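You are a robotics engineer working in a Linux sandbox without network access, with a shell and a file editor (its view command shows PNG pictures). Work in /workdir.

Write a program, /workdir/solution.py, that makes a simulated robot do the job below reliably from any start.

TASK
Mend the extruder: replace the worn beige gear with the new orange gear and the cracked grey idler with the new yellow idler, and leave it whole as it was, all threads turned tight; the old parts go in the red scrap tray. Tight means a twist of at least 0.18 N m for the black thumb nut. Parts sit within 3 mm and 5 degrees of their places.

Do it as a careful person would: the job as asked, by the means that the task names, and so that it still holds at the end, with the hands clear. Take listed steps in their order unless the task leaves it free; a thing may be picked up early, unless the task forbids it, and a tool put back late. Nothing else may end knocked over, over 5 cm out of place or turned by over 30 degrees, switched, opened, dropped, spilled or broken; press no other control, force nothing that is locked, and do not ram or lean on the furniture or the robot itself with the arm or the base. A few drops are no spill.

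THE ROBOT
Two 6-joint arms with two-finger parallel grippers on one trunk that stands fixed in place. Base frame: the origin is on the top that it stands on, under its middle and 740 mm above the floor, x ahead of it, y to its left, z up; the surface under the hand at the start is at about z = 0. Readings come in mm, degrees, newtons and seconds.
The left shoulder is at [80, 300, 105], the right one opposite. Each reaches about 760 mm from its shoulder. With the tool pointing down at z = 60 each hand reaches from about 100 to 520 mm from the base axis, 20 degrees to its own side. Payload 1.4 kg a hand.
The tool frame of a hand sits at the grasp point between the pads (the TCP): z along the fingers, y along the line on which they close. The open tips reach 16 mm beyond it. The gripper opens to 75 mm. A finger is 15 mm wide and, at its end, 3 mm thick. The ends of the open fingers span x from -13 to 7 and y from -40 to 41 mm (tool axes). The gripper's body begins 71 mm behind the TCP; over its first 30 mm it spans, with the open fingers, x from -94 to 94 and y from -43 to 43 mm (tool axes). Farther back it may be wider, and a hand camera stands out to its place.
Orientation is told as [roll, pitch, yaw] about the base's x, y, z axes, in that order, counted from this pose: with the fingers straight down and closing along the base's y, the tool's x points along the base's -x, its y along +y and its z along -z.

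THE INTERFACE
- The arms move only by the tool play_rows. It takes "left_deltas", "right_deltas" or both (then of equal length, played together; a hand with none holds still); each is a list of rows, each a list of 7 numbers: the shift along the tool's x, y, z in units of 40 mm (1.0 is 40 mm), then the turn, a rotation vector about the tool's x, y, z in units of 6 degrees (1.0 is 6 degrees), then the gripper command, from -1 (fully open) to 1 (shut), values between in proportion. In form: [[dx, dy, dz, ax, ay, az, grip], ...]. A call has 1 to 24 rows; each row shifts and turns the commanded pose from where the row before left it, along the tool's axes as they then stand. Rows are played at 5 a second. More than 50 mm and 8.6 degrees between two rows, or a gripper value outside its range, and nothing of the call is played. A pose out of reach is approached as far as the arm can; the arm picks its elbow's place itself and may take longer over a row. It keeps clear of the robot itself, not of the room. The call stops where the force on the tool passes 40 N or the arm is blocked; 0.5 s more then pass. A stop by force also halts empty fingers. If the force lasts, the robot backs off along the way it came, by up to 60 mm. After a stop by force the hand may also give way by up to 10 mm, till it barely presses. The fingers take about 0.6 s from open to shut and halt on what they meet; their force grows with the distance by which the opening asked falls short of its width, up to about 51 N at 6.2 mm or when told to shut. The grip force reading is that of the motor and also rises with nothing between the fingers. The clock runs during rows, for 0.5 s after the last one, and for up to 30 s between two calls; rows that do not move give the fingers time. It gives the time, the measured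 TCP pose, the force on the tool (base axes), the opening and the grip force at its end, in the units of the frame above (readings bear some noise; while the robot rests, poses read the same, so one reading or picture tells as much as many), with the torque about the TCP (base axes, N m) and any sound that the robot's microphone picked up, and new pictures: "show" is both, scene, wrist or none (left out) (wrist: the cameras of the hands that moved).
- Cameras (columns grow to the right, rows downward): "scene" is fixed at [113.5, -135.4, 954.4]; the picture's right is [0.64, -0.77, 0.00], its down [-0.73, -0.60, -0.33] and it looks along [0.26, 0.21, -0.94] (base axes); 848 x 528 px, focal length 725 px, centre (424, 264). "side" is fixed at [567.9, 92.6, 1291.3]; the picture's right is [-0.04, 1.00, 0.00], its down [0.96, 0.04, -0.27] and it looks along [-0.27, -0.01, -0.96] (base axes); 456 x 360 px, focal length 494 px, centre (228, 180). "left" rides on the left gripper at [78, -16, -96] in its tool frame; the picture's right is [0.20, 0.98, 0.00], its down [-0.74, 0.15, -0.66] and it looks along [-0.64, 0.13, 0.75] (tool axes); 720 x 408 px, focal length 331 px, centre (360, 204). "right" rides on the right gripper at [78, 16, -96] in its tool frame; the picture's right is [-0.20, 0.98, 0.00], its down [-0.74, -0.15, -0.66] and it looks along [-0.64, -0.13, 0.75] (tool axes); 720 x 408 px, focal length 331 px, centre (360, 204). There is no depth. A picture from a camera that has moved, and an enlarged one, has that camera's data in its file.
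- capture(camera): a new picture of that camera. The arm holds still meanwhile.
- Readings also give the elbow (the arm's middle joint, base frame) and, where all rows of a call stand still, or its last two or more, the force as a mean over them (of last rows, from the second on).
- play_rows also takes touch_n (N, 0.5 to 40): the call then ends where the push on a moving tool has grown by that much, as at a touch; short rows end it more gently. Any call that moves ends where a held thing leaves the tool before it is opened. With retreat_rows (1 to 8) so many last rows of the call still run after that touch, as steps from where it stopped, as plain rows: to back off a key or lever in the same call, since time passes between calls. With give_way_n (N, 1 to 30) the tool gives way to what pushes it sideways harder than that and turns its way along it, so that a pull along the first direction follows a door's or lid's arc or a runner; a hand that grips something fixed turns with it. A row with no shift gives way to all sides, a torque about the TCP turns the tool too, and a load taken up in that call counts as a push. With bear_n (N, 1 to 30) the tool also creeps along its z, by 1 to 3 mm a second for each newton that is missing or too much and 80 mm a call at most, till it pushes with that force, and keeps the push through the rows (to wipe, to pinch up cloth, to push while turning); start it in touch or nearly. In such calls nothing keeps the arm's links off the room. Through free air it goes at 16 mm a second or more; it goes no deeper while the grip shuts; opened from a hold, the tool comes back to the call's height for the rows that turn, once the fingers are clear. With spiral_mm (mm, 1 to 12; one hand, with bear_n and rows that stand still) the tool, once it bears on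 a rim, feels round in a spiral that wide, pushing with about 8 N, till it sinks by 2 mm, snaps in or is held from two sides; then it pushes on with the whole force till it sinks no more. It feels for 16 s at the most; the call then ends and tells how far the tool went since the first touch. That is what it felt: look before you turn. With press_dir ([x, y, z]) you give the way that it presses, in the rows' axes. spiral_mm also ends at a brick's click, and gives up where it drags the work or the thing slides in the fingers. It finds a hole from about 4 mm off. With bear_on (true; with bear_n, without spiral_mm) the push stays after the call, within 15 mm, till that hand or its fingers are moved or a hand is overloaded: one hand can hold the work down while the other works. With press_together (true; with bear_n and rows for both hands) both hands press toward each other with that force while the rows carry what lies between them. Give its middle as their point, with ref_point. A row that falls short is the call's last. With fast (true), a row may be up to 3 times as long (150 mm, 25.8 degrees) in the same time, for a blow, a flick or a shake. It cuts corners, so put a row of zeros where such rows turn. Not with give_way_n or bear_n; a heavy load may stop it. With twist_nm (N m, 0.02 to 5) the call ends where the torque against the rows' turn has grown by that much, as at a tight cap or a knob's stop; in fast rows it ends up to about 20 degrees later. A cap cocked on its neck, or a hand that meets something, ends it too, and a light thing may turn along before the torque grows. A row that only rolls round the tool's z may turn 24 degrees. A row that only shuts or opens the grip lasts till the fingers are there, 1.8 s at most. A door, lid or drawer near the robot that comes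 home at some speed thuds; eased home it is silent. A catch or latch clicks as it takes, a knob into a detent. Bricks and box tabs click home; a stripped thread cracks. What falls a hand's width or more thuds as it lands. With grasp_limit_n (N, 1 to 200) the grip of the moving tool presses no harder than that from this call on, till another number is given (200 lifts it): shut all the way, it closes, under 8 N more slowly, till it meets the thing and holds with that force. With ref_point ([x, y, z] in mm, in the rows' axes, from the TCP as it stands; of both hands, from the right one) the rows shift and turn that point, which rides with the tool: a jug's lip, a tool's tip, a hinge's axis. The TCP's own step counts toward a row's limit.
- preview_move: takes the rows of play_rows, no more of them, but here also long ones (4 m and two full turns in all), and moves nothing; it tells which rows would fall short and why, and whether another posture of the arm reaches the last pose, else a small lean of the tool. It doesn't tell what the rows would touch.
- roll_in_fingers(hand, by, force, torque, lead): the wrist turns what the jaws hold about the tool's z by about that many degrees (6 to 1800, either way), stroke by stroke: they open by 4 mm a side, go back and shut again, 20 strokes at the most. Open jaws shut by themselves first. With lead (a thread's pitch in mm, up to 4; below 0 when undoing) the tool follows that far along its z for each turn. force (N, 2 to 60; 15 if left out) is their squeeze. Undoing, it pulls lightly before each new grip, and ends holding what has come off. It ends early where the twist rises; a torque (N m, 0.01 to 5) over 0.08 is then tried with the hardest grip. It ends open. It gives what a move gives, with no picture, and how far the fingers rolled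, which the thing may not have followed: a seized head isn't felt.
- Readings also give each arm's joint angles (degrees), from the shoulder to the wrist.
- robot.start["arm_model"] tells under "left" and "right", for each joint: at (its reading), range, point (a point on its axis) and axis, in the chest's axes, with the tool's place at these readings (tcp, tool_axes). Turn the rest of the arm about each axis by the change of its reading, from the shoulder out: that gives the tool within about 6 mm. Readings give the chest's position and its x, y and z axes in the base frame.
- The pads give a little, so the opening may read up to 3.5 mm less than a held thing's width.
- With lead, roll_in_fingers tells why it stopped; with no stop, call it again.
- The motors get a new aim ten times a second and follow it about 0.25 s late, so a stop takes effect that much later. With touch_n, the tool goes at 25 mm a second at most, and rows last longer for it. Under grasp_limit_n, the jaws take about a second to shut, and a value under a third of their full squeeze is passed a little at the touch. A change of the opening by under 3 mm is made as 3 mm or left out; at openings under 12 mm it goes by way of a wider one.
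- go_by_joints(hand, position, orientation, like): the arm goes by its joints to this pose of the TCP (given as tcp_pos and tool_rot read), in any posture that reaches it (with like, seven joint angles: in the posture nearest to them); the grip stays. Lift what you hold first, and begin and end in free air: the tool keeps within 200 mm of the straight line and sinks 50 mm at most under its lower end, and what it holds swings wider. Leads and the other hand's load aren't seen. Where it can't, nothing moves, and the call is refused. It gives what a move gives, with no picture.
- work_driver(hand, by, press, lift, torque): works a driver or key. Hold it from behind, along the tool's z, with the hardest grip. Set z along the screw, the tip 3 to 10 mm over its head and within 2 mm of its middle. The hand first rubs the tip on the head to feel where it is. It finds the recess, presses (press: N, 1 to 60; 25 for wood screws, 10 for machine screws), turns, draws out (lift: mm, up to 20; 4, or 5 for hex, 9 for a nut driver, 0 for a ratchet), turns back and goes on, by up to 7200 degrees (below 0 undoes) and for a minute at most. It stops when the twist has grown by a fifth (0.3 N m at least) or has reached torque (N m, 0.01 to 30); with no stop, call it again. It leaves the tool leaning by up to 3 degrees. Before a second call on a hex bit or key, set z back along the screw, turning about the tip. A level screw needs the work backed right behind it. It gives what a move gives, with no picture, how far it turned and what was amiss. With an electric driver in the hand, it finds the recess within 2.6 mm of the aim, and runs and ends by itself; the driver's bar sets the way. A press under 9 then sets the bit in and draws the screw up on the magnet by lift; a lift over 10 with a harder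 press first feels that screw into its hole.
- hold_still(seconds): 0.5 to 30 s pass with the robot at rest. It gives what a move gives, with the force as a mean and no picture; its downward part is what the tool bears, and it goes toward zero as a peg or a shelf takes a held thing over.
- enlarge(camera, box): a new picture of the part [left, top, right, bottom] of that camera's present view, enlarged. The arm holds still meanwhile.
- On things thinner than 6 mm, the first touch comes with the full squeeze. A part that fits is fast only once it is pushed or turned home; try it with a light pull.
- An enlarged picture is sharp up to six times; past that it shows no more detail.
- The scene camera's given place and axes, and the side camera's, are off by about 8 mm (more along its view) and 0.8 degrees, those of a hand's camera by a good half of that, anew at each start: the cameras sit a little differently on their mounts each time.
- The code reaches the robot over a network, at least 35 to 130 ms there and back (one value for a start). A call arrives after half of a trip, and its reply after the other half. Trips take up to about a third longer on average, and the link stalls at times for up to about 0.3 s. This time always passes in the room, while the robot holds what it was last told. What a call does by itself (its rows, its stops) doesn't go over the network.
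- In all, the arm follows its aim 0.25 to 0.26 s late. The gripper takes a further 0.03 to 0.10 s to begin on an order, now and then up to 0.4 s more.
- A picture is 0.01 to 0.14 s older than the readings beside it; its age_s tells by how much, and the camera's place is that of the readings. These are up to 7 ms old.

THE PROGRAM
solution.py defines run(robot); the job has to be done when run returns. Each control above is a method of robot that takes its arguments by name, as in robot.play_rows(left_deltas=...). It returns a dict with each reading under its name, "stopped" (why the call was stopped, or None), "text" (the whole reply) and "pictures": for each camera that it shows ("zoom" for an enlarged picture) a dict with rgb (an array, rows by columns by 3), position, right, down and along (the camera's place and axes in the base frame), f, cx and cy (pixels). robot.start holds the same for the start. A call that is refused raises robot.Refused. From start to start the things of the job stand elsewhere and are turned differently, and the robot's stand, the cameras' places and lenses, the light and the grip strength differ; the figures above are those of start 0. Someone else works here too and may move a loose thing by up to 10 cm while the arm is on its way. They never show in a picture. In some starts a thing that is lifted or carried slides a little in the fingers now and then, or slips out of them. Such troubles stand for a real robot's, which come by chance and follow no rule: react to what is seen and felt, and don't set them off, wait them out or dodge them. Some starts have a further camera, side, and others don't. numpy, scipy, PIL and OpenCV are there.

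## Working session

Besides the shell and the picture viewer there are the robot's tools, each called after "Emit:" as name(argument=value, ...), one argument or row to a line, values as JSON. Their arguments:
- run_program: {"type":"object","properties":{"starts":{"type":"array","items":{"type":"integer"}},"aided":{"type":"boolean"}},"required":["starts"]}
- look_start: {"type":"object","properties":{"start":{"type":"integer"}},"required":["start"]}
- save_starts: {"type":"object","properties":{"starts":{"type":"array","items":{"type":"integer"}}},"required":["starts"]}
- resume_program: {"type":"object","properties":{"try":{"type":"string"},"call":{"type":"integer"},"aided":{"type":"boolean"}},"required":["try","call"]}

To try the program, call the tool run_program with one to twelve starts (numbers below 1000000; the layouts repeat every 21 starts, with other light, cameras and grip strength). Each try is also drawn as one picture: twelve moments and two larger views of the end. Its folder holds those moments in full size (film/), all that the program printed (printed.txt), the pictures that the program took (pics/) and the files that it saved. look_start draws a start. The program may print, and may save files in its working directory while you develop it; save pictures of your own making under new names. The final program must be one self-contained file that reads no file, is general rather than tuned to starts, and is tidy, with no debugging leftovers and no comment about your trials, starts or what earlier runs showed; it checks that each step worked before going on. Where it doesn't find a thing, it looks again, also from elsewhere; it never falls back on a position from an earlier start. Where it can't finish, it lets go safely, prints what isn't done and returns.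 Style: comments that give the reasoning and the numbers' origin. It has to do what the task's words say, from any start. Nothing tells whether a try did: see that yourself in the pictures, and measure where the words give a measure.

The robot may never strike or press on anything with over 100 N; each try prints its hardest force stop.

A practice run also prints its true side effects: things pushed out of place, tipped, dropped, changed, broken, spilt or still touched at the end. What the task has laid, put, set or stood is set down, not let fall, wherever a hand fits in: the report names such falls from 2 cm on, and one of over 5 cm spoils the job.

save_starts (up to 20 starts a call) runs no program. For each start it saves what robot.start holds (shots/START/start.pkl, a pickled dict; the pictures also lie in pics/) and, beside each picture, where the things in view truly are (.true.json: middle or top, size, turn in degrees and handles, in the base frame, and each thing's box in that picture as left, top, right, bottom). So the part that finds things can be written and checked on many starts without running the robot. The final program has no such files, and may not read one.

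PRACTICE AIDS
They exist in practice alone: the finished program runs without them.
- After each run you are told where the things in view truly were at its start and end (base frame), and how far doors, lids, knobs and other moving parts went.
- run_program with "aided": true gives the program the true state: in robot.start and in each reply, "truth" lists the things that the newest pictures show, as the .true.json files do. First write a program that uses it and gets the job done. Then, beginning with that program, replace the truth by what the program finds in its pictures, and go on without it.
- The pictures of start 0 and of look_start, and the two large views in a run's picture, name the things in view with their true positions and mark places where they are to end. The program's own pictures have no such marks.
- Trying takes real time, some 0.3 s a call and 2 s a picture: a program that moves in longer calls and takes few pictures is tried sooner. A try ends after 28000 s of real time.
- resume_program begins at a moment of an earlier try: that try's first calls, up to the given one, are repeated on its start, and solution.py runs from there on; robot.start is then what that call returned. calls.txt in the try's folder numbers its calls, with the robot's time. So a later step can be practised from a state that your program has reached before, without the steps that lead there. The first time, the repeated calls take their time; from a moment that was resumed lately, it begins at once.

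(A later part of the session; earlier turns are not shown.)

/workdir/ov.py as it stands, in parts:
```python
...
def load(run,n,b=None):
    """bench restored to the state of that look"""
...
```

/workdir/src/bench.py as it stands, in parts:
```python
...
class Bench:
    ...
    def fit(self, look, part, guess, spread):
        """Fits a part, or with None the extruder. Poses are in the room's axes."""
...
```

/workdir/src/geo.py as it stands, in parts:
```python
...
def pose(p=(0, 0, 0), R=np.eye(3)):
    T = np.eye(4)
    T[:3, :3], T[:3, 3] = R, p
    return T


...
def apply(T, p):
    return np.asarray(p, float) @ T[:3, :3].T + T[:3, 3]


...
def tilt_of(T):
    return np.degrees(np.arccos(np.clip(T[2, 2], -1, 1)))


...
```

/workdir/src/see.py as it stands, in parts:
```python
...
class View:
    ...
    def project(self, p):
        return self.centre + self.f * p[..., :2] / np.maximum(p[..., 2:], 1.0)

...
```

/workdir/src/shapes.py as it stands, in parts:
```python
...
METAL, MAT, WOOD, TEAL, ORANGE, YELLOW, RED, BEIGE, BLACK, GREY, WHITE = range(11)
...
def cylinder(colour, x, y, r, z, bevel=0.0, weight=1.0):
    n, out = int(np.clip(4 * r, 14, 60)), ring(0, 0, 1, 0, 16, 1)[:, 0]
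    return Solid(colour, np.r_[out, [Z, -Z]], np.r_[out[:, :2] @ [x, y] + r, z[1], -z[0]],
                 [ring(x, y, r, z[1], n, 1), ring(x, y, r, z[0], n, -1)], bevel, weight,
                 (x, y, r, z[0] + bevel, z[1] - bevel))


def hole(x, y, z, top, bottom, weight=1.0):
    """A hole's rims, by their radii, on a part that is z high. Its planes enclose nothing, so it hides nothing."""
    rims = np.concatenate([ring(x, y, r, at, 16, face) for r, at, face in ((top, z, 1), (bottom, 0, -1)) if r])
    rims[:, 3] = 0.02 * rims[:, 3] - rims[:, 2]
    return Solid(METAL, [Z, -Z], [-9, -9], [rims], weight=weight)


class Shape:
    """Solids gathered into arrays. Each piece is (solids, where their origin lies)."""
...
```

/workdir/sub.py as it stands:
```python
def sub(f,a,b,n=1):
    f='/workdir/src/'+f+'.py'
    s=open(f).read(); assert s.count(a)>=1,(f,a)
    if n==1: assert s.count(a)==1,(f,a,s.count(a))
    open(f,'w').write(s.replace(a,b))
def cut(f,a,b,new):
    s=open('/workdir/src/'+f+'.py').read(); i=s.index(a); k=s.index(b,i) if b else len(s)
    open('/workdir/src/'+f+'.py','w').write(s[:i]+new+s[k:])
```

```bash
cd /workdir && awk '/^LOOK 82 /,/^LOOK 86 /' runs/045_start104/log.txt | grep -E "fit|LOOK|down on|grasp|in hand" | cut -c1-150; python3 ov.py 045_start104 82 83 -p
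```

```text
LOOK 82 t 894.90 tcp [150.1  141.4  134.82]
  fit 82 thumb nut q 0.64 n 111 match 0.97 area 740 [-2.87  3.57  1.33  2.56  7.77  0.09]
  fit 82 thumb nut q 0.60 n 102 match 0.72 area 1308 [  3.77 -14.77  -7.47  14.99   0.39  -1.77]
  fit 82 thumb nut q 0.62 n 85 match 0.81 area 1280 [ -6.29 -15.82  -3.8   13.81   0.66   0.45]
  fit 82 thumb nut q 0.58 n 101 match 0.73 area 1306 [  4.77 -11.74  -8.48  14.04  14.45  -2.26]
  fit 82 thumb nut q 0.65 n 118 match 0.82 area 1197 [  4.31   0.69   1.93  12.86 -13.65  -1.12]
  fit 82 thumb nut q 0.42 n 130 match 0.38 area 2429 [ 1.02  6.46  3.73  4.24 -5.18 -0.75]
  fit 82 thumb nut q 0.37 n 131 match 0.42 area 1926 [  5.82   4.41   3.56   1.52 -15.16  -2.37]
  fit 82 thumb nut q 0.69 n 116 match 0.83 area 1193 [ 2.8   1.53  0.66 13.35  0.94 -0.59]
  fit 82 thumb nut q 0.35 n 111 match 0.38 area 1218 [-1.25  4.29  4.24 -3.92  7.86  0.31]
  fit 82 thumb nut q 0.36 n 129 match 0.36 area 2641 [ 5.82  4.62  5.1   9.6  13.73 -0.96]
  fit 82 thumb nut q 0.64 n 97 match 0.72 area 1208 [-5.55  2.31 -2.55 15.    0.13 -1.03]
  fit 82 thumb nut q 0.63 n 87 match 0.83 area 1166 [ 2.72  2.26 -0.15 12.46 15.07 -0.35]
  fit 82 thumb nut q 0.00 n 0 match 0.98 area 426 [ 0. -0. -0.  0.  0.  0.]
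  fit 82 thumb nut q 0.00 n 0 match 0.94 area 447 [ 0. -0. -0.  0.  0.  0.]
  fit 82 thumb nut q 0.79 n 15 match 0.90 area 469 [ 0.35 -0.33  1.75 -0.04  0.82  0.06]
  fit 82 thumb nut q 0.00 n 0 match 0.96 area 377 [ 0.  0. -0.  0.  0.  0.]
  fit 82 thumb nut q 0.00 n 0 match 0.91 area 457 [-0. -0. -0.  0.  0.  0.]
  fit 82 thumb nut q 0.77 n 21 match 0.94 area 180 [-3.47 -0.69  3.61  0.26  2.07 -0.24]
  fit 82 thumb nut q 0.00 n 0 match 0.94 area 400 [-0. -0. -0.  0.  0.  0.]
  fit 82 thumb nut q 0.00 n 0 match 0.91 area 446 [ 0. -0. -0.  0.  0.  0.]
  fit 82 thumb nut q 0.45 n 23 match 0.96 area 251 [ 0.07  0.43  2.77 -0.67  1.54 -0.01]
  fit 82 thumb nut q 0.00 n 0 match 0.94 area 389 [ 0.  0. -0.  0.  0.  0.]
  fit 82 thumb nut q 0.00 n 0 match 0.89 area 410 [ 0. -0. -0.  0.  0.  0.]
  fit 82 thumb nut q 0.00 n 0 match 0.88 area 479 [ 0.  0. -0.  0.  0.  0.]
  fit 82 thumb nut q 0.46 n 13 match 1.00 area 308 [-1.69  0.44  1.66  1.86 -0.1  -0.09]
  fit 82 thumb nut q 0.00 n 0 match 0.91 area 394 [-0. -0. -0.  0.  0.  0.]
  fit 82 thumb nut q 0.00 n 0 match 0.84 area 482 [-0.  0. -0.  0.  0.  0.]
  fit 82 thumb nut q 0.00 n 0 match 0.86 area 462 [ 0.  0. -0.  0.  0.  0.]
  fit 82 thumb nut q 0.86 n 98 match 1.00 area 1061 [-2.11 -3.84 -5.43 -5.   -0.13 -0.72]
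  fit 82 thumb nut q 0.91 n 92 match 1.00 area 1071 [-0.46 -1.27 -4.67 -3.34  6.21 -0.11]
  fit 82 thumb nut q 0.89 n 98 match 1.00 area 1057 [ 2.32 -4.5  -6.13 -5.81  3.29  1.77]
  fit 82 thumb nut q 0.89 n 98 match 1.00 area 1064 [ 2.25 -5.2  -6.12 -9.51  0.59  1.41]
  fit 82 thumb nut q 0.86 n 98 match 1.00 area 1062 [-2.01 -3.27 -5.75 -1.55 -2.03 -0.79]
  fit 82 thumb nut q 0.91 n 88 match 0.99 area 1079 [ 0.79 -1.62 -3.72 -6.3  -5.37  1.58]
  fit 82 thumb nut q 0.89 n 98 match 1.00 area 1064 [ 1.56 -6.53 -6.97 -2.95  0.99 -0.4 ]
  fit 82 thumb nut q 0.92 n 137 match 1.00 area 1076 [-0.36 -0.3   2.82  1.05 -1.79  0.86]
  fit 82 thumb nut q 0.91 n 137 match 1.00 area 1077 [-0.49 -0.08  2.85 -0.17 -2.07  1.1 ]
  fit 82 thumb nut q 0.92 n 137 match 0.99 area 1079 [-0.52 -0.21  2.91  0.53 -1.97  0.96]
  fit 82 thumb nut q 0.92 n 137 match 0.99 area 1083 [-0.15  0.42  2.81 -1.81 -0.5   0.85]
  fit 82 thumb nut q 0.92 n 137 match 0.99 area 1082 [-0.38  0.19  2.88 -0.84 -1.64  0.88]
  fit 82 thumb nut q 0.92 n 137 match 1.00 area 1080 [-0.2  -0.28  2.81  1.51 -1.43  0.85]
  fit 82 thumb nut q 0.91 n 137 match 1.00 area 1079 [0.36 0.06 2.85 0.15 2.06 1.08]
  fit 82 thumb nut q 0.92 n 136 match 1.00 area 1079 [ 0.22  0.31  2.89 -1.6   1.42  0.9 ]
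  fit 82 thumb nut q 0.90 n 89 match 1.00 area 1080 [ 0.69 -1.33 -3.97 -3.09 -3.13  1.04]
  fit 82 thumb nut q 0.78 n 61 match 0.68 area 252 [-0.26  0.73  0.78  1.14 -0.3  -0.29]
  fit 82 thumb nut q 0.77 n 28 match 0.66 area 327 [-0.96  0.91  1.47 -3.7   1.58 -0.09]
  fit 82 thumb nut q 0.74 n 25 match 0.66 area 327 [-1.66  2.29  0.69 -4.22 -6.27 -0.42]
  fit 82 thumb nut q 0.70 n 69 match 0.40 area 506 [  2.56   1.67  -2.05   6.08 -11.87  -0.7 ]
  fit 82 thumb nut q 0.80 n 36 match 0.65 area 119 [ 0.82  0.14  2.76 -4.47 -1.95  0.3 ]
  fit 82 thumb nut q 0.97 n 33 match 0.60 area 161 [-1.68  0.99  2.08  1.01  4.43 -0.09]
  fit 82 thumb nut q 0.96 n 18 match 0.61 area 240 [-2.21 -0.15  3.15  6.44  3.79  0.71]
  fit 82 thumb nut q 0.89 n 15 match 0.73 area 155 [ 3.66  3.06 -1.22  2.77 -1.42  0.12]
  fit 82 thumb nut q 1.00 n 18 match 0.62 area 222 [-3.38  1.65  2.31 -5.68 -8.48 -0.39]
  fit 82 thumb nut q 0.85 n 61 match 0.58 area 227 [ 1.13 -1.44 -0.32 -1.43 16.12  0.45]
  fit 82 thumb nut q 0.79 n 14 match 0.12 area 126 [-1.4  -1.13 -7.63 -5.28  1.15 -0.12]
  fit 82 thumb nut q 0.75 n 43 match 0.45 area 519 [-0.71 -0.78 -0.95  1.1  -6.61 -0.02]
  fit 82 thumb nut q 0.75 n 22 match 0.49 area 260 [-0.53  0.44  2.27 -6.23 -7.8  -0.29]
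  fit 82 thumb nut q 0.73 n 27 match 0.64 area 168 [ 3.99 -1.95 -1.19 -8.7   0.34  0.55]
  fit 82 thumb nut q 0.93 n 19 match 0.66 area 216 [-3.25  0.86  3.32 -5.7  -0.34 -0.77]
  fit 82 thumb nut q 0.90 n 27 match 0.72 area 159 [ 4.64  0.45 -3.2   6.11  3.42 -0.36]
down on thumb nut 0.75 [142.68 136.    14.08] [-135.05  177.96]
LOOK 83 t 894.90 tcp [150.1  141.4  134.82]
  fit 83 thumb nut q 0.81 n 274 match 0.99 area 1083 [ 0.28 -0.14 -0.68 -0.1  -1.28  1.02]
  fit 83 thumb nut q 0.88 n 192 match 0.99 area 1074 [ 0.24  0.01 -0.9   0.6   3.1  -0.3 ]
  fit 83 thumb nut q 0.83 n 276 match 0.99 area 1081 [ 0.66  0.08 -1.23  1.6  -2.76  1.34]
down on, closer 0.88 [142.37 135.61  -3.12] 0.29
grasp thumb nut 0.02 [ 0.  0. 19.] lean 0.00 tool 0.00
LOOK 84 t 906.70 tcp [142.12 136.22  40.41]
  fit 84 thumb nut q 0.84 n 194 match 1.00 area 2262 [ 0.09 -0.08  1.73  1.04 -0.2  -0.  ]
  fit 84 thumb nut q 0.82 n 272 match 1.00 area 2255 [-0.02 -0.28  0.49  1.02  0.41 -0.  ]
  fit 84 thumb nut q 0.84 n 192 match 1.00 area 2247 [0.01 0.25 0.36 0.62 0.54 0.  ]
  grasp miss 3.00 [ 0.15 -0.99 -2.8   0.05 -0.06  0.1 ]
LOOK 85 t 919.30 tcp [141.22 138.9  156.79]
  fit 85 thumb nut q 0.85 n 140 match 0.98 area 2645 [ 0.05 -0.74 -2.85  0.73  0.37  0.  ]
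  fit 85 thumb nut q 0.84 n 218 match 0.99 area 2626 [-0.1  -0.67  1.09  2.36 -0.1  -0.01]
  fit 85 thumb nut q 0.80 n 138 match 0.99 area 2622 [-0.04  0.04  0.07  0.12 -0.07  0.  ]
  in hand thumb nut 0.85 [-0.65  0.01 21.85] [ 0.37  0.73 -0.  ]
LOOK 86 t 925.40 tcp [272.71 128.76 129.2 ]
```

View /workdir/v/m1.png

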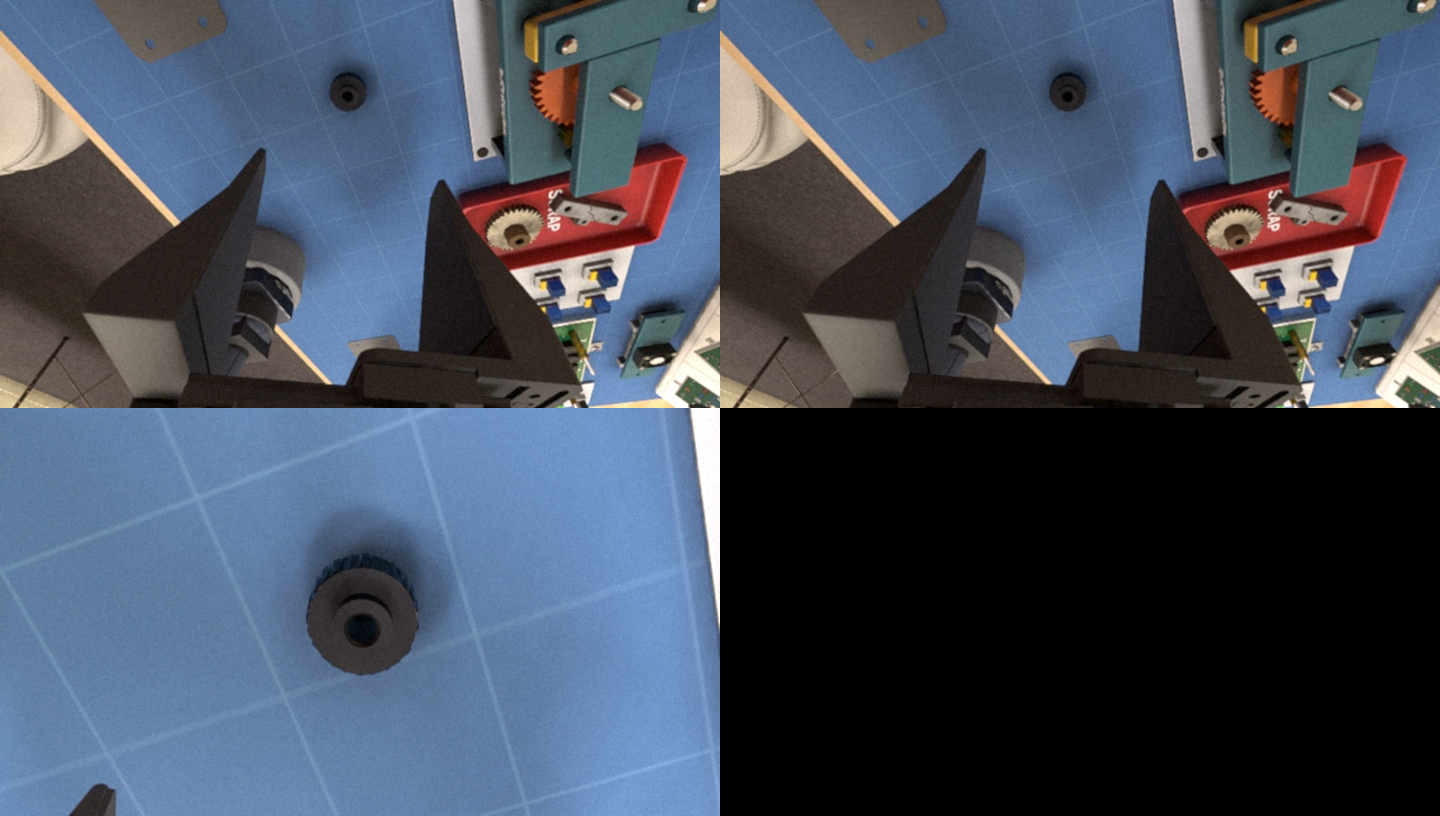

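```bash
cd /workdir; cat off.py; cat t23.py | head -40; grep -h "seated thumb nut" runs/0{35,36,41,42,44}_*/log.txt | awk '{gsub(/[\[\]]/," "); printf "%d\n", ($6+10.5)}' | sort -n | uniq -c | awk '{printf "%s:%s ",$2-10,$1}'; echo; grep -l -E "down on thumb nut.* 1[5-8][0-9]\.[0-9 ]*\]$" runs/*/log.txt
```

```text
import sys,pickle,os
sys.path.insert(0,'/workdir'); os.chdir('/tmp')
import solution as S, numpy as np
from solution import *
def load(ck):
    S.RESUME='/workdir/runs/'+ck
    class R:
        start=pickle.load(open(os.path.dirname(S.RESUME)+'/start.pkl','rb')); Refused=KeyError
    return S.restore(Job(R()))
def draw_map(b,name='/workdir/v/map.png'):
    im=np.zeros(b.CELLS+(3,),np.uint8); im[...,0]=np.clip(b.room*3,0,255); im[...,2]=(b.leaflets<0)*255; im[...,1]=(b.room>0)*60
    im=cv2.resize(im[::-1,::-1],None,fx=4,fy=4,interpolation=cv2.INTER_NEAREST)
    px=lambda p:(int((b.CELLS[1]-1-(p[1]-b.CORNER[1])/b.CELL)*4),int((b.CELLS[0]-1-(p[0]-b.CORNER[0])/b.CELL)*4))
    for sh,T in [(p.shape,p.pose) for p in b.parts+[b.tray] if p.pose is not None]+[(b.assembly(),b.extruder)]:
        for p in apply(T,sh.points): cv2.circle(im,px(p),0,(255,255,255))
    for p in ((0,0),(60,300)): cv2.circle(im,px(p),5,(0,255,0))
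    cv2.imwrite(name,im)
import glob
def cks(run): return sorted((f.split('runs/')[1] for f in glob.glob(f'/workdir/runs/{run}/ck*')),key=lambda s:int(s.split('ck')[-1][:-4]))
def look_of(run,n):
    d=pickle.load(open(f'/workdir/runs/{run}/look{n:03d}.pkl','rb'))
    V=[View(dict(rgb=rgb,f=f,cx=c[0]+.5,cy=c[1]+.5),mat) for rgb,f,c,mat in d['views']]
    l=Look(V[0],d['q'],d['opening']); l.views=V; return l
QUIET[0]=True
Arm.nearness_to_body=lambda s,T:0
def job_at(run,n):
    """job restored from a look file (map drawn from the first survey)"""
    S.RESUME=None
    class R:
        start=pickle.load(open(f'/workdir/runs/{run}/start.pkl','rb')); Refused=KeyError
    j=Job(R()); b=j.bench; d=pickle.load(open(f'/workdir/runs/{run}/look{n:03d}.pkl','rb')); P={p.name:p for p in b.parts}
    b.mount=d['mount']; b.extruder=d['extruder']; j.arm.error=d['error']
    looks=[look_of(run,k) for k in range(2,8)]; b.draw_map(looks); b.tray.pose=levelled(j.best_sight(looks,b.tray)[1].pose); QUIET[0]=True
    b.stack=[P[k] for k in d['stack']]; b.held=P.get(d['held']); b.in_hand=d['in_hand']
    for k,v in d['poses'].items(): P[k].pose=v
    j.arm.q=d['q']; j.arm.take_aim(d['q']); return j
from off import *
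import collections
def near(s,T):
    try: [s.reach(pose(shift)@T) for shift in ((150-T[2,3])*Z,-25*T[:3,2],-3*Z)]
    except Trouble: return np.inf
    return 0
Arm.nearness_to_body=near
runs=[f'041_start{s}' for s in (40,41,42,44,45,46,47,48,49,50,51)]+[f'035_start{s}' for s in (33,34,37,39)]+[f'036_start{s}' for s in (22,31,32,35)]+['027_start15','027_start17']
rng=np.random.default_rng(int(sys.argv[1])); tot=collections.Counter()
for run in runs[int(sys.argv[1])::2]:
    for f in sorted(glob.glob(f'/workdir/runs/{run}/look*.pkl'))[10:]:
        d=pickle.load(open(f,'rb'))
        if not d['stack'] and not d['held']: break
    j=job_at(run,int(f[-7:-4])); b=j.bench; a=j.arm; a.holding=False
    j.look_from=lambda T:None; b.look=lambda *k:True
    for p in b.whole:
        home=p.pose
        if home is None: b.stack.append(p); continue
        for k in range(6):
            for _ in range(200):
                T=pose(rotvec(rng.uniform(0,360)*Z)@X*rng.uniform(30,100))@levelled(home)@spin(rng.uniform(-30,30)); T[2,3]=0
                P=apply(T,p.shape.points[::5]); free=(b.from_map(b.room,P)>0)|((b.from_map(b.off_mat,P)>0)&(b.from_map(b.leaflets,P)>5))
                if free.all() and np.linalg.norm(P[:,:2],axis=1).min()>62 and np.linalg.norm((P-a.chain.base)[:,:2],axis=1).min()>75 and all(o.shape.distance(apply(inv(o.pose),P)).min()>2 for o in b.parts if o is not p and o.pose is not None): break
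            else: continue
            p.pose=T; tot['n']+=1; why=None
            if not j.look_down_on(apply(T,p.shape.middle),0): why='no look'
            else:
                c=j.cheapest(j.grasps_of(p),p)
                if c is None: why='no grasp'
                elif j.seat_for(p,inv(c[3]),c[4]) is None:
                    b.held,b.in_hand,a.opening,p.pose=p,inv(c[3]),c[4],None; tot['detour']+=1
                    try: j.free_spot()
                    except Trouble: why='no spot'
                    b.held=None
            if why: tot[why]+=1; print(run,p.name,why,T[:2,3].round(),'leaflet',b.from_map(b.leaflets,T[:3,3]).round(),flush=True)
        p.pose=None; b.stack.append(p)
print(tot)
-1:18 0:80 1:5 2:1 4:3 5:64 6:43 
runs/029_start5/log.txt
runs/030_start5/log.txt
runs/031_start5/log.txt
runs/032_start5/log.txt
runs/036_start25/log.txt
runs/036_start26/log.txt
runs/036_start31/log.txt
runs/044_start551082/log.txt
runs/045_start104/log.txt
runs/045_start108/log.txt
```

```bash
cd /workdir && python3 - <<'EOF'
from sub import sub
sub('see',"""        self.quality = (score * close).max(1) @ weight / weight.sum()
""","""        self.length = weight.sum()
        self.quality = (score * close).max(1) @ weight / self.length
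""")
sub('see',"""        self.pose, self.quality, self.samples, self.information = guess, 0.0, 0, np.zeros((6, 6))
""","""        self.pose, self.quality, self.samples, self.length, self.information = guess, 0.0, 0, 0.0, np.zeros((6, 6))
""")
EOF
cat > t27.py <<'EOF'
from ov import *
name=sys.argv[1]
for run in sys.argv[2:]:
    for f in sorted(glob.glob(f'/workdir/runs/{run}/fits*.pkl')):
        n=int(f[-7:-4]); fits=pickle.load(open(f,'rb'))
        if name not in fits or fits[name][0]<.5 or not os.path.exists(f.replace('fits','look')): continue
        b,l=load(run,n)
        p={p.name:p for p in b.parts}[name]
        if len(l.views)<2 or p in b.stack: continue
        T=l.cam@fits[name][1]; sp=[3,3,4,4,4,.01 if p.is_round else 3]
        A=b.fit(l,p,T,sp); B=b.fit(l,p,A.pose@p.turned_over,sp); A=max(A,b.fit(l,p,B.pose@p.turned_over,sp),key=lambda f:f.quality)
        if tilt_of(A.pose)>tilt_of(B.pose): A,B=B,A
        W=(A.length+B.length)/2
        print(run,n,'held' if b.held is p else 'loose',f'was {tilt_of(T):.0f} | q {A.quality:.2f} {B.quality:.2f} len {A.length:.0f} {B.length:.0f} | dq {B.quality-A.quality:+.2f} extra {(B.quality*B.length-A.quality*A.length)/(B.length-A.length+1e-9):+.2f} ev {((B.quality-.4)*B.length-(A.quality-.4)*A.length)/W:+.3f}',flush=True)
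EOF
nproc; (python3 t27.py "thumb nut" 045_start104 045_start108 044_start551082 032_start5 > /tmp/a.txt &) ; python3 t27.py "thumb nut" 042_start5{2,3,4,5,6,7,8,9} 044_start{1072,2073,3074,4075} > /tmp/b.txt; sleep 5; cut -c5- /tmp/a.txt; awk '{print $3,$NF}' /tmp/b.txt | sort -k1,1 -k2,2g | awk '{printf "%s ", ($1!=p? "\n"$1" ":"") $2; p=$1}'
```

```text
2
start104 12 held was 1 | q 0.92 0.76 len 106 143 | dq -0.17 extra +0.28 ev -0.036
start104 22 loose was 16 | q 0.77 0.70 len 156 188 | dq -0.06 extra +0.39 ev -0.002
start104 23 loose was 20 | q 0.69 0.65 len 158 193 | dq -0.04 extra +0.44 ev +0.008
start104 24 loose was 23 | q 0.66 0.63 len 159 193 | dq -0.03 extra +0.51 ev +0.021
start104 25 loose was 27 | q 0.63 0.60 len 159 193 | dq -0.04 extra +0.42 ev +0.004
start104 26 loose was 36 | q 0.62 0.58 len 158 192 | dq -0.04 extra +0.40 ev +0.000
start104 27 loose was 40 | q 0.63 0.64 len 159 194 | dq +0.01 extra +0.69 ev +0.057
start104 28 loose was 138 | q 0.56 0.57 len 160 193 | dq +0.01 extra +0.64 ev +0.046
start104 30 loose was 13 | q 0.72 0.70 len 160 194 | dq -0.01 extra +0.64 ev +0.046
start104 31 loose was 6 | q 0.72 0.66 len 159 193 | dq -0.06 extra +0.38 ev -0.005
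start104 32 loose was 8 | q 0.64 0.62 len 159 193 | dq -0.02 extra +0.52 ev +0.023
start104 33 loose was 5 | q 0.54 0.51 len 159 193 | dq -0.03 extra +0.39 ev -0.002
start104 34 loose was 2 | q 0.51 0.48 len 160 194 | dq -0.03 extra +0.35 ev -0.009
start104 36 loose was 70 | q 0.83 0.75 len 160 204 | dq -0.08 extra +0.47 ev +0.017
start104 37 loose was 68 | q 0.52 0.47 len 154 190 | dq -0.06 extra +0.23 ev -0.036
start104 83 loose was 0 | q 0.90 0.83 len 159 194 | dq -0.07 extra +0.49 ev +0.018
start104 84 loose was 1 | q 0.84 0.82 len 159 193 | dq -0.02 extra +0.73 ev +0.064
start104 85 held was 2 | q 0.83 0.86 len 112 144 | dq +0.03 extra +0.97 ev +0.144
start104 86 held was 177 | q 0.88 0.86 len 110 144 | dq -0.02 extra +0.78 ev +0.102
start104 87 held was 3 | q 0.83 0.80 len 110 147 | dq -0.03 extra +0.71 ev +0.089
start104 88 held was 1 | q 0.88 0.86 len 110 146 | dq -0.02 extra +0.78 ev +0.108
start108 15 loose was 1 | q 0.97 0.70 len 160 198 | dq -0.26 extra -0.40 ev -0.170
start108 16 loose was 1 | q 0.84 0.66 len 159 194 | dq -0.18 extra -0.15 ev -0.108
start108 17 held was 3 | q 0.86 0.63 len 119 152 | dq -0.23 extra -0.21 ev -0.148
start108 67 loose was 0 | q 0.86 0.67 len 160 194 | dq -0.19 extra -0.20 ev -0.117
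start108 68 held was 1 | q 0.88 0.67 len 120 154 | dq -0.22 extra -0.10 ev -0.125
start108 69 held was 0 | q 0.90 0.68 len 121 152 | dq -0.22 extra -0.21 ev -0.136
start551082 12 held was 1 | q 0.91 0.64 len 106 143 | dq -0.26 extra -0.11 ev -0.153
start551082 49 loose was 2 | q 0.87 0.63 len 160 194 | dq -0.24 extra -0.46 ev -0.168
start551082 51 loose was 177 | q 0.83 0.87 len 160 194 | dq +0.04 extra +1.06 ev +0.126
start551082 52 loose was 179 | q 0.67 0.82 len 180 190 | dq +0.15 extra +3.64 ev +0.167
start551082 53 loose was 179 | q 0.73 0.81 len 177 190 | dq +0.08 extra +2.02 ev +0.110
start551082 54 held was 179 | q 0.64 0.78 len 131 142 | dq +0.15 extra +2.45 ev +0.173
start551082 57 loose was 90 | q 0.95 0.58 len 182 192 | dq -0.37 extra -6.58 ev -0.355
start551082 58 loose was 90 | q 0.76 0.76 len 194 170 | dq +0.00 extra +0.74 ev -0.047
start551082 59 held was 95 | q 0.77 0.77 len 150 111 | dq +0.00 extra +0.76 ev -0.110
start551082 62 loose was 8 | q 0.91 0.77 len 158 190 | dq -0.14 extra +0.11 ev -0.055
start551082 63 loose was 2 | q 0.90 0.65 len 160 194 | dq -0.25 extra -0.49 ev -0.176
start551082 64 loose was 2 | q 0.91 0.68 len 160 194 | dq -0.23 extra -0.38 ev -0.152
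start551082 65 held was 1 | q 0.88 0.68 len 124 158 | dq -0.20 extra -0.05 ev -0.108
start551082 66 held was 1 | q 0.93 0.68 len 122 156 | dq -0.25 extra -0.19 ev -0.147
start5 42 loose was 177 | q 0.77 0.64 len 151 180 | dq -0.14 extra -0.07 ev -0.083
start5 43 held was 148 | q 0.87 0.80 len 132 162 | dq -0.07 extra +0.52 ev +0.025
start5 46 loose was 90 | q 0.59 0.81 len 178 190 | dq +0.22 extra +4.00 ev +0.245
start5 47 held was 78 | q 0.72 0.55 len 136 125 | dq -0.17 extra +2.62 ev -0.187
start5 50 loose was 2 | q 0.86 0.64 len 160 194 | dq -0.22 extra -0.42 ev -0.158
start5 51 held was 1 | q 0.88 0.62 len 112 146 | dq -0.26 extra -0.25 ev -0.172
start5 52 held was 0 | q 0.87 0.61 len 112 144 | dq -0.26 extra -0.29 ev -0.175
start5 53 held was 1 | q 0.88 0.64 len 112 146 | dq -0.24 extra -0.14 ev -0.143

held -0.238 -0.223 -0.216 -0.202 -0.181 -0.164 -0.162 -0.162 -0.154 -0.151 -0.149 -0.143 -0.141 -0.140 -0.136 -0.136 -0.124 -0.115 -0.113 -0.112 -0.111 -0.110 -0.109 -0.104 -0.098 -0.094 -0.092 -0.091 -0.082 -0.082 -0.074 -0.063 -0.061 -0.052 -0.052 -0.051 -0.050 -0.043 -0.032 -0.029 -0.015 -0.011 -0.001 +0.014 +0.030 +0.041 
loose -0.208 -0.201 -0.186 -0.173 -0.157 -0.157 -0.147 -0.145 -0.144 -0.138 -0.109 -0.105 -0.104 
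```

```bash
cd /workdir && sed -i 's/-\.4)/-.5)/g' t27.py && ls -d runs/03[89]* runs/040*; (python3 t27.py "cover" $(cd runs; ls -d 040*) 045_start10{0,1,4,8} 044_start{39080,140081} > /tmp/a.txt &) ; python3 t27.py "new idler" $(cd runs; ls -d 038*) 042_start5{2,3,4} > /tmp/b.txt; sleep 20; for f in a b; do awk '{printf "%s%s:%s%s(%s/%s) ", ($1!=p?"\n"$1" ":""),$2,substr($3,1,1),$5,$15,$NF; p=$1}' /tmp/$f.txt; done; python3 ov.py 032_start5 42 43
```

```text
runs/038_start6
runs/039_start8
runs/040_start8

040_start8 83:l5(-0.04/-0.042) 84:l180(+0.06/+0.064) 85:l179(+0.09/+0.085) 87:l2(-0.01/-0.011) 88:l179(+0.08/+0.077) 89:l179(+0.09/+0.089) 90:h179(+0.12/+0.118) 93:l4(-0.01/-0.012) 94:l179(+0.07/+0.073) 95:l179(+0.03/+0.035) 96:h3(-0.01/-0.012) 99:l0(-0.05/-0.063) 100:l180(+0.08/+0.078) 101:l8(-0.00/-0.003) 102:l172(-0.03/-0.014) 103:h5(+0.00/+0.002) 107:l1(-0.14/-0.153) 108:l1(-0.18/-0.193) 109:h2(-0.18/-0.181) 110:h1(-0.22/-0.220) 111:h0(-0.23/-0.225) 
045_start100 27:l1(-0.15/-0.150) 29:h2(-0.17/-0.170) 68:l1(-0.16/-0.165) 69:h3(-0.18/-0.183) 70:h1(-0.20/-0.199) 71:h1(-0.16/-0.163) 
045_start101 28:l0(-0.15/-0.147) 30:h2(-0.23/-0.227) 63:l1(-0.13/-0.125) 64:h2(-0.22/-0.216) 65:h1(-0.20/-0.199) 66:h0(-0.20/-0.196) 
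045_start104 39:l1(-0.10/-0.083) 41:h2(-0.16/-0.164) 78:l1(-0.10/-0.105) 79:h2(-0.21/-0.208) 80:h1(-0.20/-0.203) 
045_start108 20:l1(-0.13/-0.106) 24:l0(-0.19/-0.188) 25:l0(-0.18/-0.178) 26:h1(-0.18/-0.179) 62:l1(-0.15/-0.149) 63:h2(-0.20/-0.197) 64:h1(-0.24/-0.242) 
044_start39080 15:h1(-0.23/-0.231) 42:l1(-0.19/-0.186) 43:l1(-0.19/-0.189) 46:l1(-0.17/-0.170) 47:l1(-0.17/-0.173) 48:h2(-0.16/-0.164) 49:h1(-0.17/-0.173) 50:h1(-0.18/-0.183) 
044_start140081 15:h1(-0.19/-0.187) 41:l1(-0.14/-0.140) 42:l1(-0.15/-0.147) 44:l2(-0.17/-0.166) 45:l0(-0.10/-0.105) 46:h2(-0.18/-0.184) 47:h1(-0.21/-0.213) 48:h1(-0.18/-0.183) 
038_start6 64:l179(+0.11/+0.075) 65:l179(+0.10/+0.071) 66:l179(+0.13/+0.102) 67:h176(+0.11/+0.085) 70:l90(+0.13/+0.153) 71:l90(+0.11/+0.149) 72:h88(-0.20/-0.230) 75:l94(+0.04/+0.061) 77:l89(-0.01/-0.057) 78:l91(+0.01/+0.020) 79:l90(-0.18/-0.150) 80:l92(+0.10/+0.145) 82:l94(+0.01/+0.030) 83:l89(+0.19/+0.166) 84:l90(+0.23/+0.200) 85:l87(-0.20/-0.238) 86:l87(-0.18/-0.213) 87:h86(-0.19/-0.219) 90:l2(-0.15/-0.191) 91:l0(-0.18/-0.223) 92:h2(-0.13/-0.174) 93:h1(-0.10/-0.134) 94:h1(-0.15/-0.191) 
042_start52 36:l0(-0.14/-0.180) 37:h1(-0.08/-0.122) 38:h1(-0.17/-0.218) 39:h1(-0.12/-0.163) 
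042_start53 36:l13(-0.11/-0.158) 37:h5(-0.17/-0.198) 38:h1(-0.15/-0.201) 
042_start54 35:l28(-0.12/-0.159) 36:l28(-0.09/-0.133) 37:h22(-0.09/-0.127) 38:h1(-0.14/-0.160) 39:h0(-0.15/-0.167) 
```

View /workdir/v/m1.png

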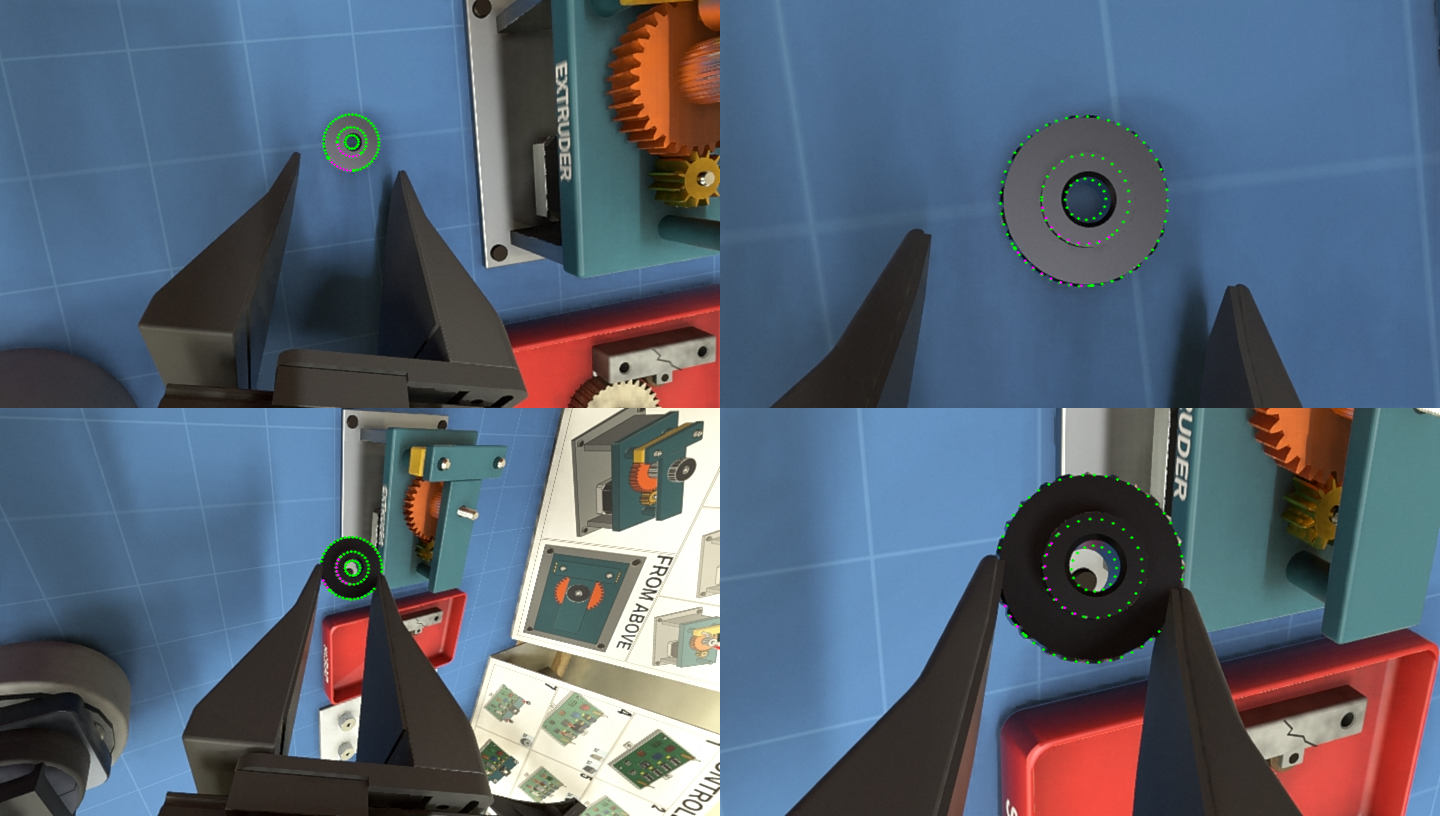

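```bash
cd /workdir && cat > t28.py <<'EOF'
from ov import *
FL=[('045_start104',n) for n in (83,84,85,86,87,88)]+[('044_start551082',n) for n in (51,52,53,54)]+[('032_start5',42),('032_start5',43)]
UP=[('045_start108',n) for n in (15,16,17,67,68,69)]+[('044_start551082',n) for n in (12,49,62,63,64,65)]+[('045_start104',12)]
for run in [f'042_start5{k}' for k in range(2,10)]+[f'044_start{k}' for k in (1072,2073,3074,4075,6077,17078)]:
    for f in sorted(glob.glob(f'/workdir/runs/{run}/fits*.pkl')):
        n=int(f[-7:-4]); fits=pickle.load(open(f,'rb'))
        if 'thumb nut' in fits and fits['thumb nut'][0]>.5 and os.path.exists(f.replace('fits','look')):
            d=pickle.load(open(f.replace('fits','look'),'rb'))
            if len(d['views'])>1 and 'thumb nut' not in d['stack']: UP.append((run,n))
D={k:load(*k) for k in FL+UP}
def model(b,top,bot,hw=2,nw=1):
    b.nut.shape=Shape(([cylinder(BLACK,0,0,12.7,(4,13)),cylinder(BLACK,0,0,6.5,(0,4),weight=nw),hole(0,0,13,top,bot,hw)],(0,0,0)))
sp=[3,3,4,4,4,.01]
def start(k,flipped):
    b,l=D[k]; T=l.cam@l.fits['thumb nut'][1]
    return T@b.nut.turned_over if (tilt_of(T)>90)!=flipped else T
if sys.argv[1]=='r':
  for r in (2.6,2.8,3,3.2,3.4,3.6,3.8,4,4.2):
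    out=[]
    for ks,fl in ((UP[:24],False),(FL,True)):
        q=[]
        for k in ks:
            b,l=D[k]; model(b,r,r); q.append(b.fit(l,b.nut,start(k,fl),sp).quality)
        out.append(np.mean(q))
    print(r,np.round(out,3),flush=True)
else:
  for par in eval(sys.argv[1]):
    for ks in (UP,FL):
        dq=[];ev=[];qq=[]
        for k in ks:
            b,l=D[k]; model(b,*par); p=b.nut
            A=b.fit(l,p,start(k,False),sp); B=b.fit(l,p,A.pose@p.turned_over,sp); A=max(A,b.fit(l,p,B.pose@p.turned_over,sp),key=lambda f:f.quality)
            dq.append(B.quality-A.quality); ev.append(((B.quality-.5)*B.length-(A.quality-.5)*A.length)/A.length); qq.append(A.quality if ks is UP else B.quality)
        s=(lambda a:np.sort(a)[::-1][:6]) if ks is UP else (lambda a:np.sort(a)[:6])
        print(par,len(ks),'dq',s(dq).round(2),'ev',s(ev).round(2),'minq',np.sort(qq)[:2].round(2),flush=True)
EOF
python3 t28.py r
```

```text
2.6 [0.78 0.79]
2.8 [0.8  0.78]
3 [0.87 0.81]
3.2 [0.9  0.81]
3.4 [0.94 0.83]
3.6 [0.94 0.82]
3.8 [0.91 0.81]
4 [0.83 0.82]
4.2 [0.76 0.82]
```

```bash
cd /workdir && (python3 t28.py "[(3,3,1,1),(3.5,3.5,1,1),(3.5,3.8,1,1)]" > /tmp/a.txt &); python3 t28.py "[(3.5,3.5,2,1),(3.5,3.8,2,1),(3.5,4.0,2,.5)]"; sleep 10; cat /tmp/a.txt; python3 - <<'EOF'
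import sys; sys.argv=['x','[]']
exec(open('/workdir/t28.py').read())
ims=[]
for k in FL[:4]+FL[6:]+UP[:2]+UP[6:12]:
    b,l=D[k]; v=l.views[1]; c=v.project(apply(l.fits['thumb nut'][1],b.nut.shape.points)); m=(c.min(0)+c.max(0))/2; r=np.ptp(c,axis=0).max()*.6
    s=100/r; im=cv2.warpAffine(v.rgb,np.array([[s,0,100-s*m[0]],[0,s,100-s*m[1]]]),(200,200))
    ims.append((255*(np.clip(im,0,255)/255)**.5).astype(np.uint8)[:,:,::-1])
cv2.imwrite('/workdir/v/m1.png',np.vstack([np.hstack(ims[i:i+6]) for i in (0,6,12)]))
EOF
```

```text
(3.5, 3.5, 2, 1) 81 dq [-0.14 -0.15 -0.16 -0.17 -0.2  -0.21] ev [-0.07 -0.09 -0.1  -0.1  -0.13 -0.15] minq [0.82 0.87]
(3.5, 3.5, 2, 1) 12 dq [-0.09 -0.09 -0.04 -0.03  0.    0.01] ev [-0.06 -0.03  0.05  0.05  0.09  0.09] minq [0.7  0.78]
(3.5, 3.8, 2, 1) 81 dq [-0.17 -0.18 -0.19 -0.2  -0.21 -0.21] ev [-0.11 -0.11 -0.13 -0.15 -0.15 -0.16] minq [0.83 0.87]
(3.5, 3.8, 2, 1) 12 dq [-0.13 -0.1  -0.09 -0.04 -0.02 -0.01] ev [-0.07 -0.06 -0.03  0.04  0.05  0.05] minq [0.69 0.77]
(3.5, 4.0, 2, 0.5) 81 dq [-0.17 -0.17 -0.18 -0.19 -0.2  -0.2 ] ev [-0.14 -0.15 -0.15 -0.16 -0.16 -0.17] minq [0.82 0.87]
(3.5, 4.0, 2, 0.5) 12 dq [-0.12 -0.06 -0.05 -0.05 -0.01  0.06] ev [-0.09 -0.03 -0.02 -0.01  0.03  0.09] minq [0.73 0.78]
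(3, 3, 1, 1) 81 dq [-0.07 -0.09 -0.11 -0.12 -0.13 -0.13] ev [ 0.02  0.   -0.02 -0.03 -0.04 -0.05] minq [0.76 0.82]
(3, 3, 1, 1) 12 dq [-0.15 -0.1  -0.07 -0.05 -0.03 -0.02] ev [-0.12 -0.03 -0.    0.05  0.06  0.07] minq [0.61 0.78]
(3.5, 3.5, 1, 1) 81 dq [-0.12 -0.14 -0.14 -0.15 -0.15 -0.17] ev [-0.02 -0.04 -0.05 -0.06 -0.07 -0.08] minq [0.78 0.84]
(3.5, 3.5, 1, 1) 12 dq [-0.11 -0.05 -0.04 -0.03 -0.02 -0.02] ev [-0.08  0.05  0.05  0.05  0.06  0.09] minq [0.67 0.81]
(3.5, 3.8, 1, 1) 81 dq [-0.14 -0.15 -0.15 -0.15 -0.16 -0.17] ev [-0.05 -0.06 -0.07 -0.07 -0.08 -0.09] minq [0.8  0.81]
(3.5, 3.8, 1, 1) 12 dq [-0.11 -0.09 -0.06 -0.05 -0.04 -0.04] ev [-0.07  0.01  0.03  0.03  0.04  0.06] minq [0.69 0.81]
```

View /workdir/v/m1.png

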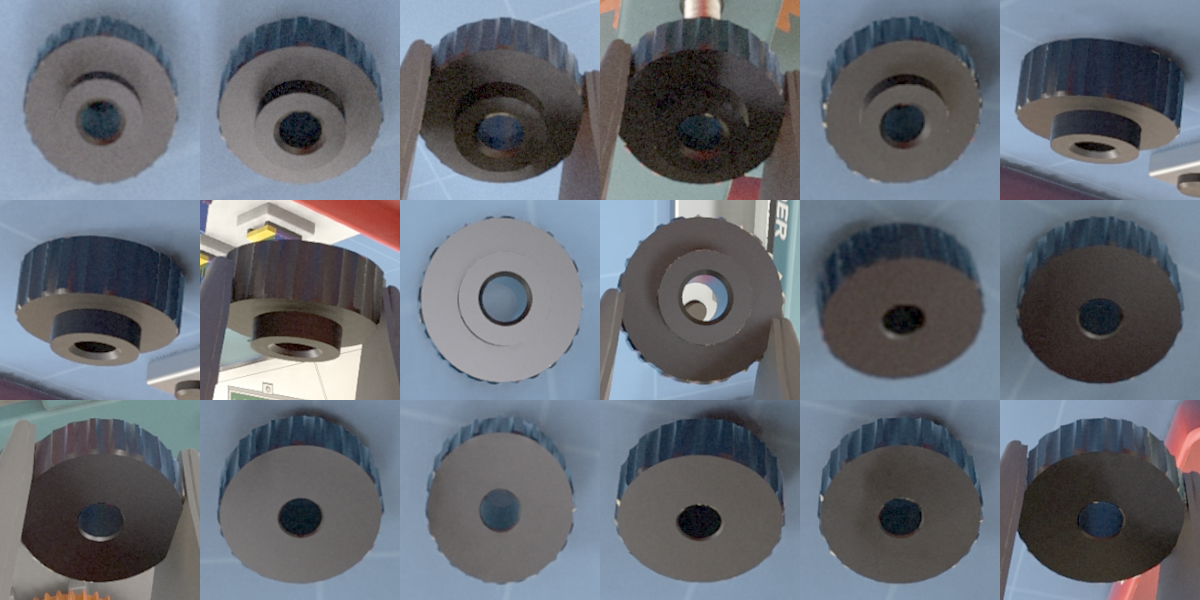

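```bash
cd /workdir && sed -i 's/def model(b,top,bot,hw=2,nw=1):/def model(b,top,bot,hw=2,nw=1,nr=7):/; s/cylinder(BLACK,0,0,6.5,(0,4)/cylinder(BLACK,0,0,nr,(0,4)/' t28.py && (python3 t28.py "[(3.45,3.5,1,1),(3.45,4.2,1,1),(3.45,3.9,1,1)]" > /tmp/a.txt &); python3 t28.py "[(3.45,4.2,2,1),(3.45,3.5,2,1),(3.45,4.2,1,1,7.2)]"; sleep 10; cat /tmp/a.txt
```

```text
(3.45, 4.2, 2, 1) 81 dq [-0.17 -0.17 -0.18 -0.2  -0.21 -0.22] ev [-0.11 -0.11 -0.11 -0.14 -0.14 -0.17] minq [0.79 0.87]
(3.45, 4.2, 2, 1) 12 dq [-0.06 -0.01 -0.   -0.    0.    0.01] ev [-0.02  0.06  0.07  0.09  0.09  0.09] minq [0.69 0.83]
(3.45, 3.5, 2, 1) 81 dq [-0.15 -0.16 -0.17 -0.17 -0.17 -0.2 ] ev [-0.08 -0.09 -0.11 -0.12 -0.13 -0.13] minq [0.79 0.87]
(3.45, 3.5, 2, 1) 12 dq [-0.03 -0.    0.    0.03  0.05  0.05] ev [0.05 0.05 0.09 0.1  0.13 0.15] minq [0.74 0.81]
(3.45, 4.2, 1, 1, 7.2) 81 dq [-0.15 -0.18 -0.18 -0.19 -0.2  -0.2 ] ev [-0.06 -0.1  -0.1  -0.11 -0.11 -0.13] minq [0.78 0.85]
(3.45, 4.2, 1, 1, 7.2) 12 dq [-0.09 -0.05 -0.04 -0.03 -0.03 -0.01] ev [-0.05  0.04  0.07  0.08  0.08  0.09] minq [0.64 0.84]
(3.45, 3.5, 1, 1) 81 dq [-0.1  -0.14 -0.17 -0.17 -0.18 -0.2 ] ev [-0.   -0.04 -0.07 -0.08 -0.11 -0.11] minq [0.78 0.85]
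(3.45, 3.5, 1, 1) 12 dq [-0.08 -0.05 -0.04 -0.04 -0.    0.02] ev [-0.04  0.04  0.06  0.07  0.1   0.1 ] minq [0.67 0.83]
(3.45, 4.2, 1, 1) 81 dq [-0.14 -0.18 -0.18 -0.19 -0.2  -0.21] ev [-0.06 -0.08 -0.09 -0.1  -0.11 -0.12] minq [0.78 0.85]
(3.45, 4.2, 1, 1) 12 dq [-0.07 -0.04 -0.04 -0.03 -0.03 -0.02] ev [-0.03  0.06  0.07  0.07  0.07  0.09] minq [0.66 0.84]
(3.45, 3.9, 1, 1) 81 dq [-0.15 -0.18 -0.19 -0.19 -0.2  -0.2 ] ev [-0.07 -0.1  -0.1  -0.1  -0.11 -0.13] minq [0.78 0.85]
(3.45, 3.9, 1, 1) 12 dq [-0.09 -0.06 -0.04 -0.04 -0.01  0.  ] ev [-0.05  0.05  0.05  0.07  0.09  0.09] minq [0.64 0.83]
```

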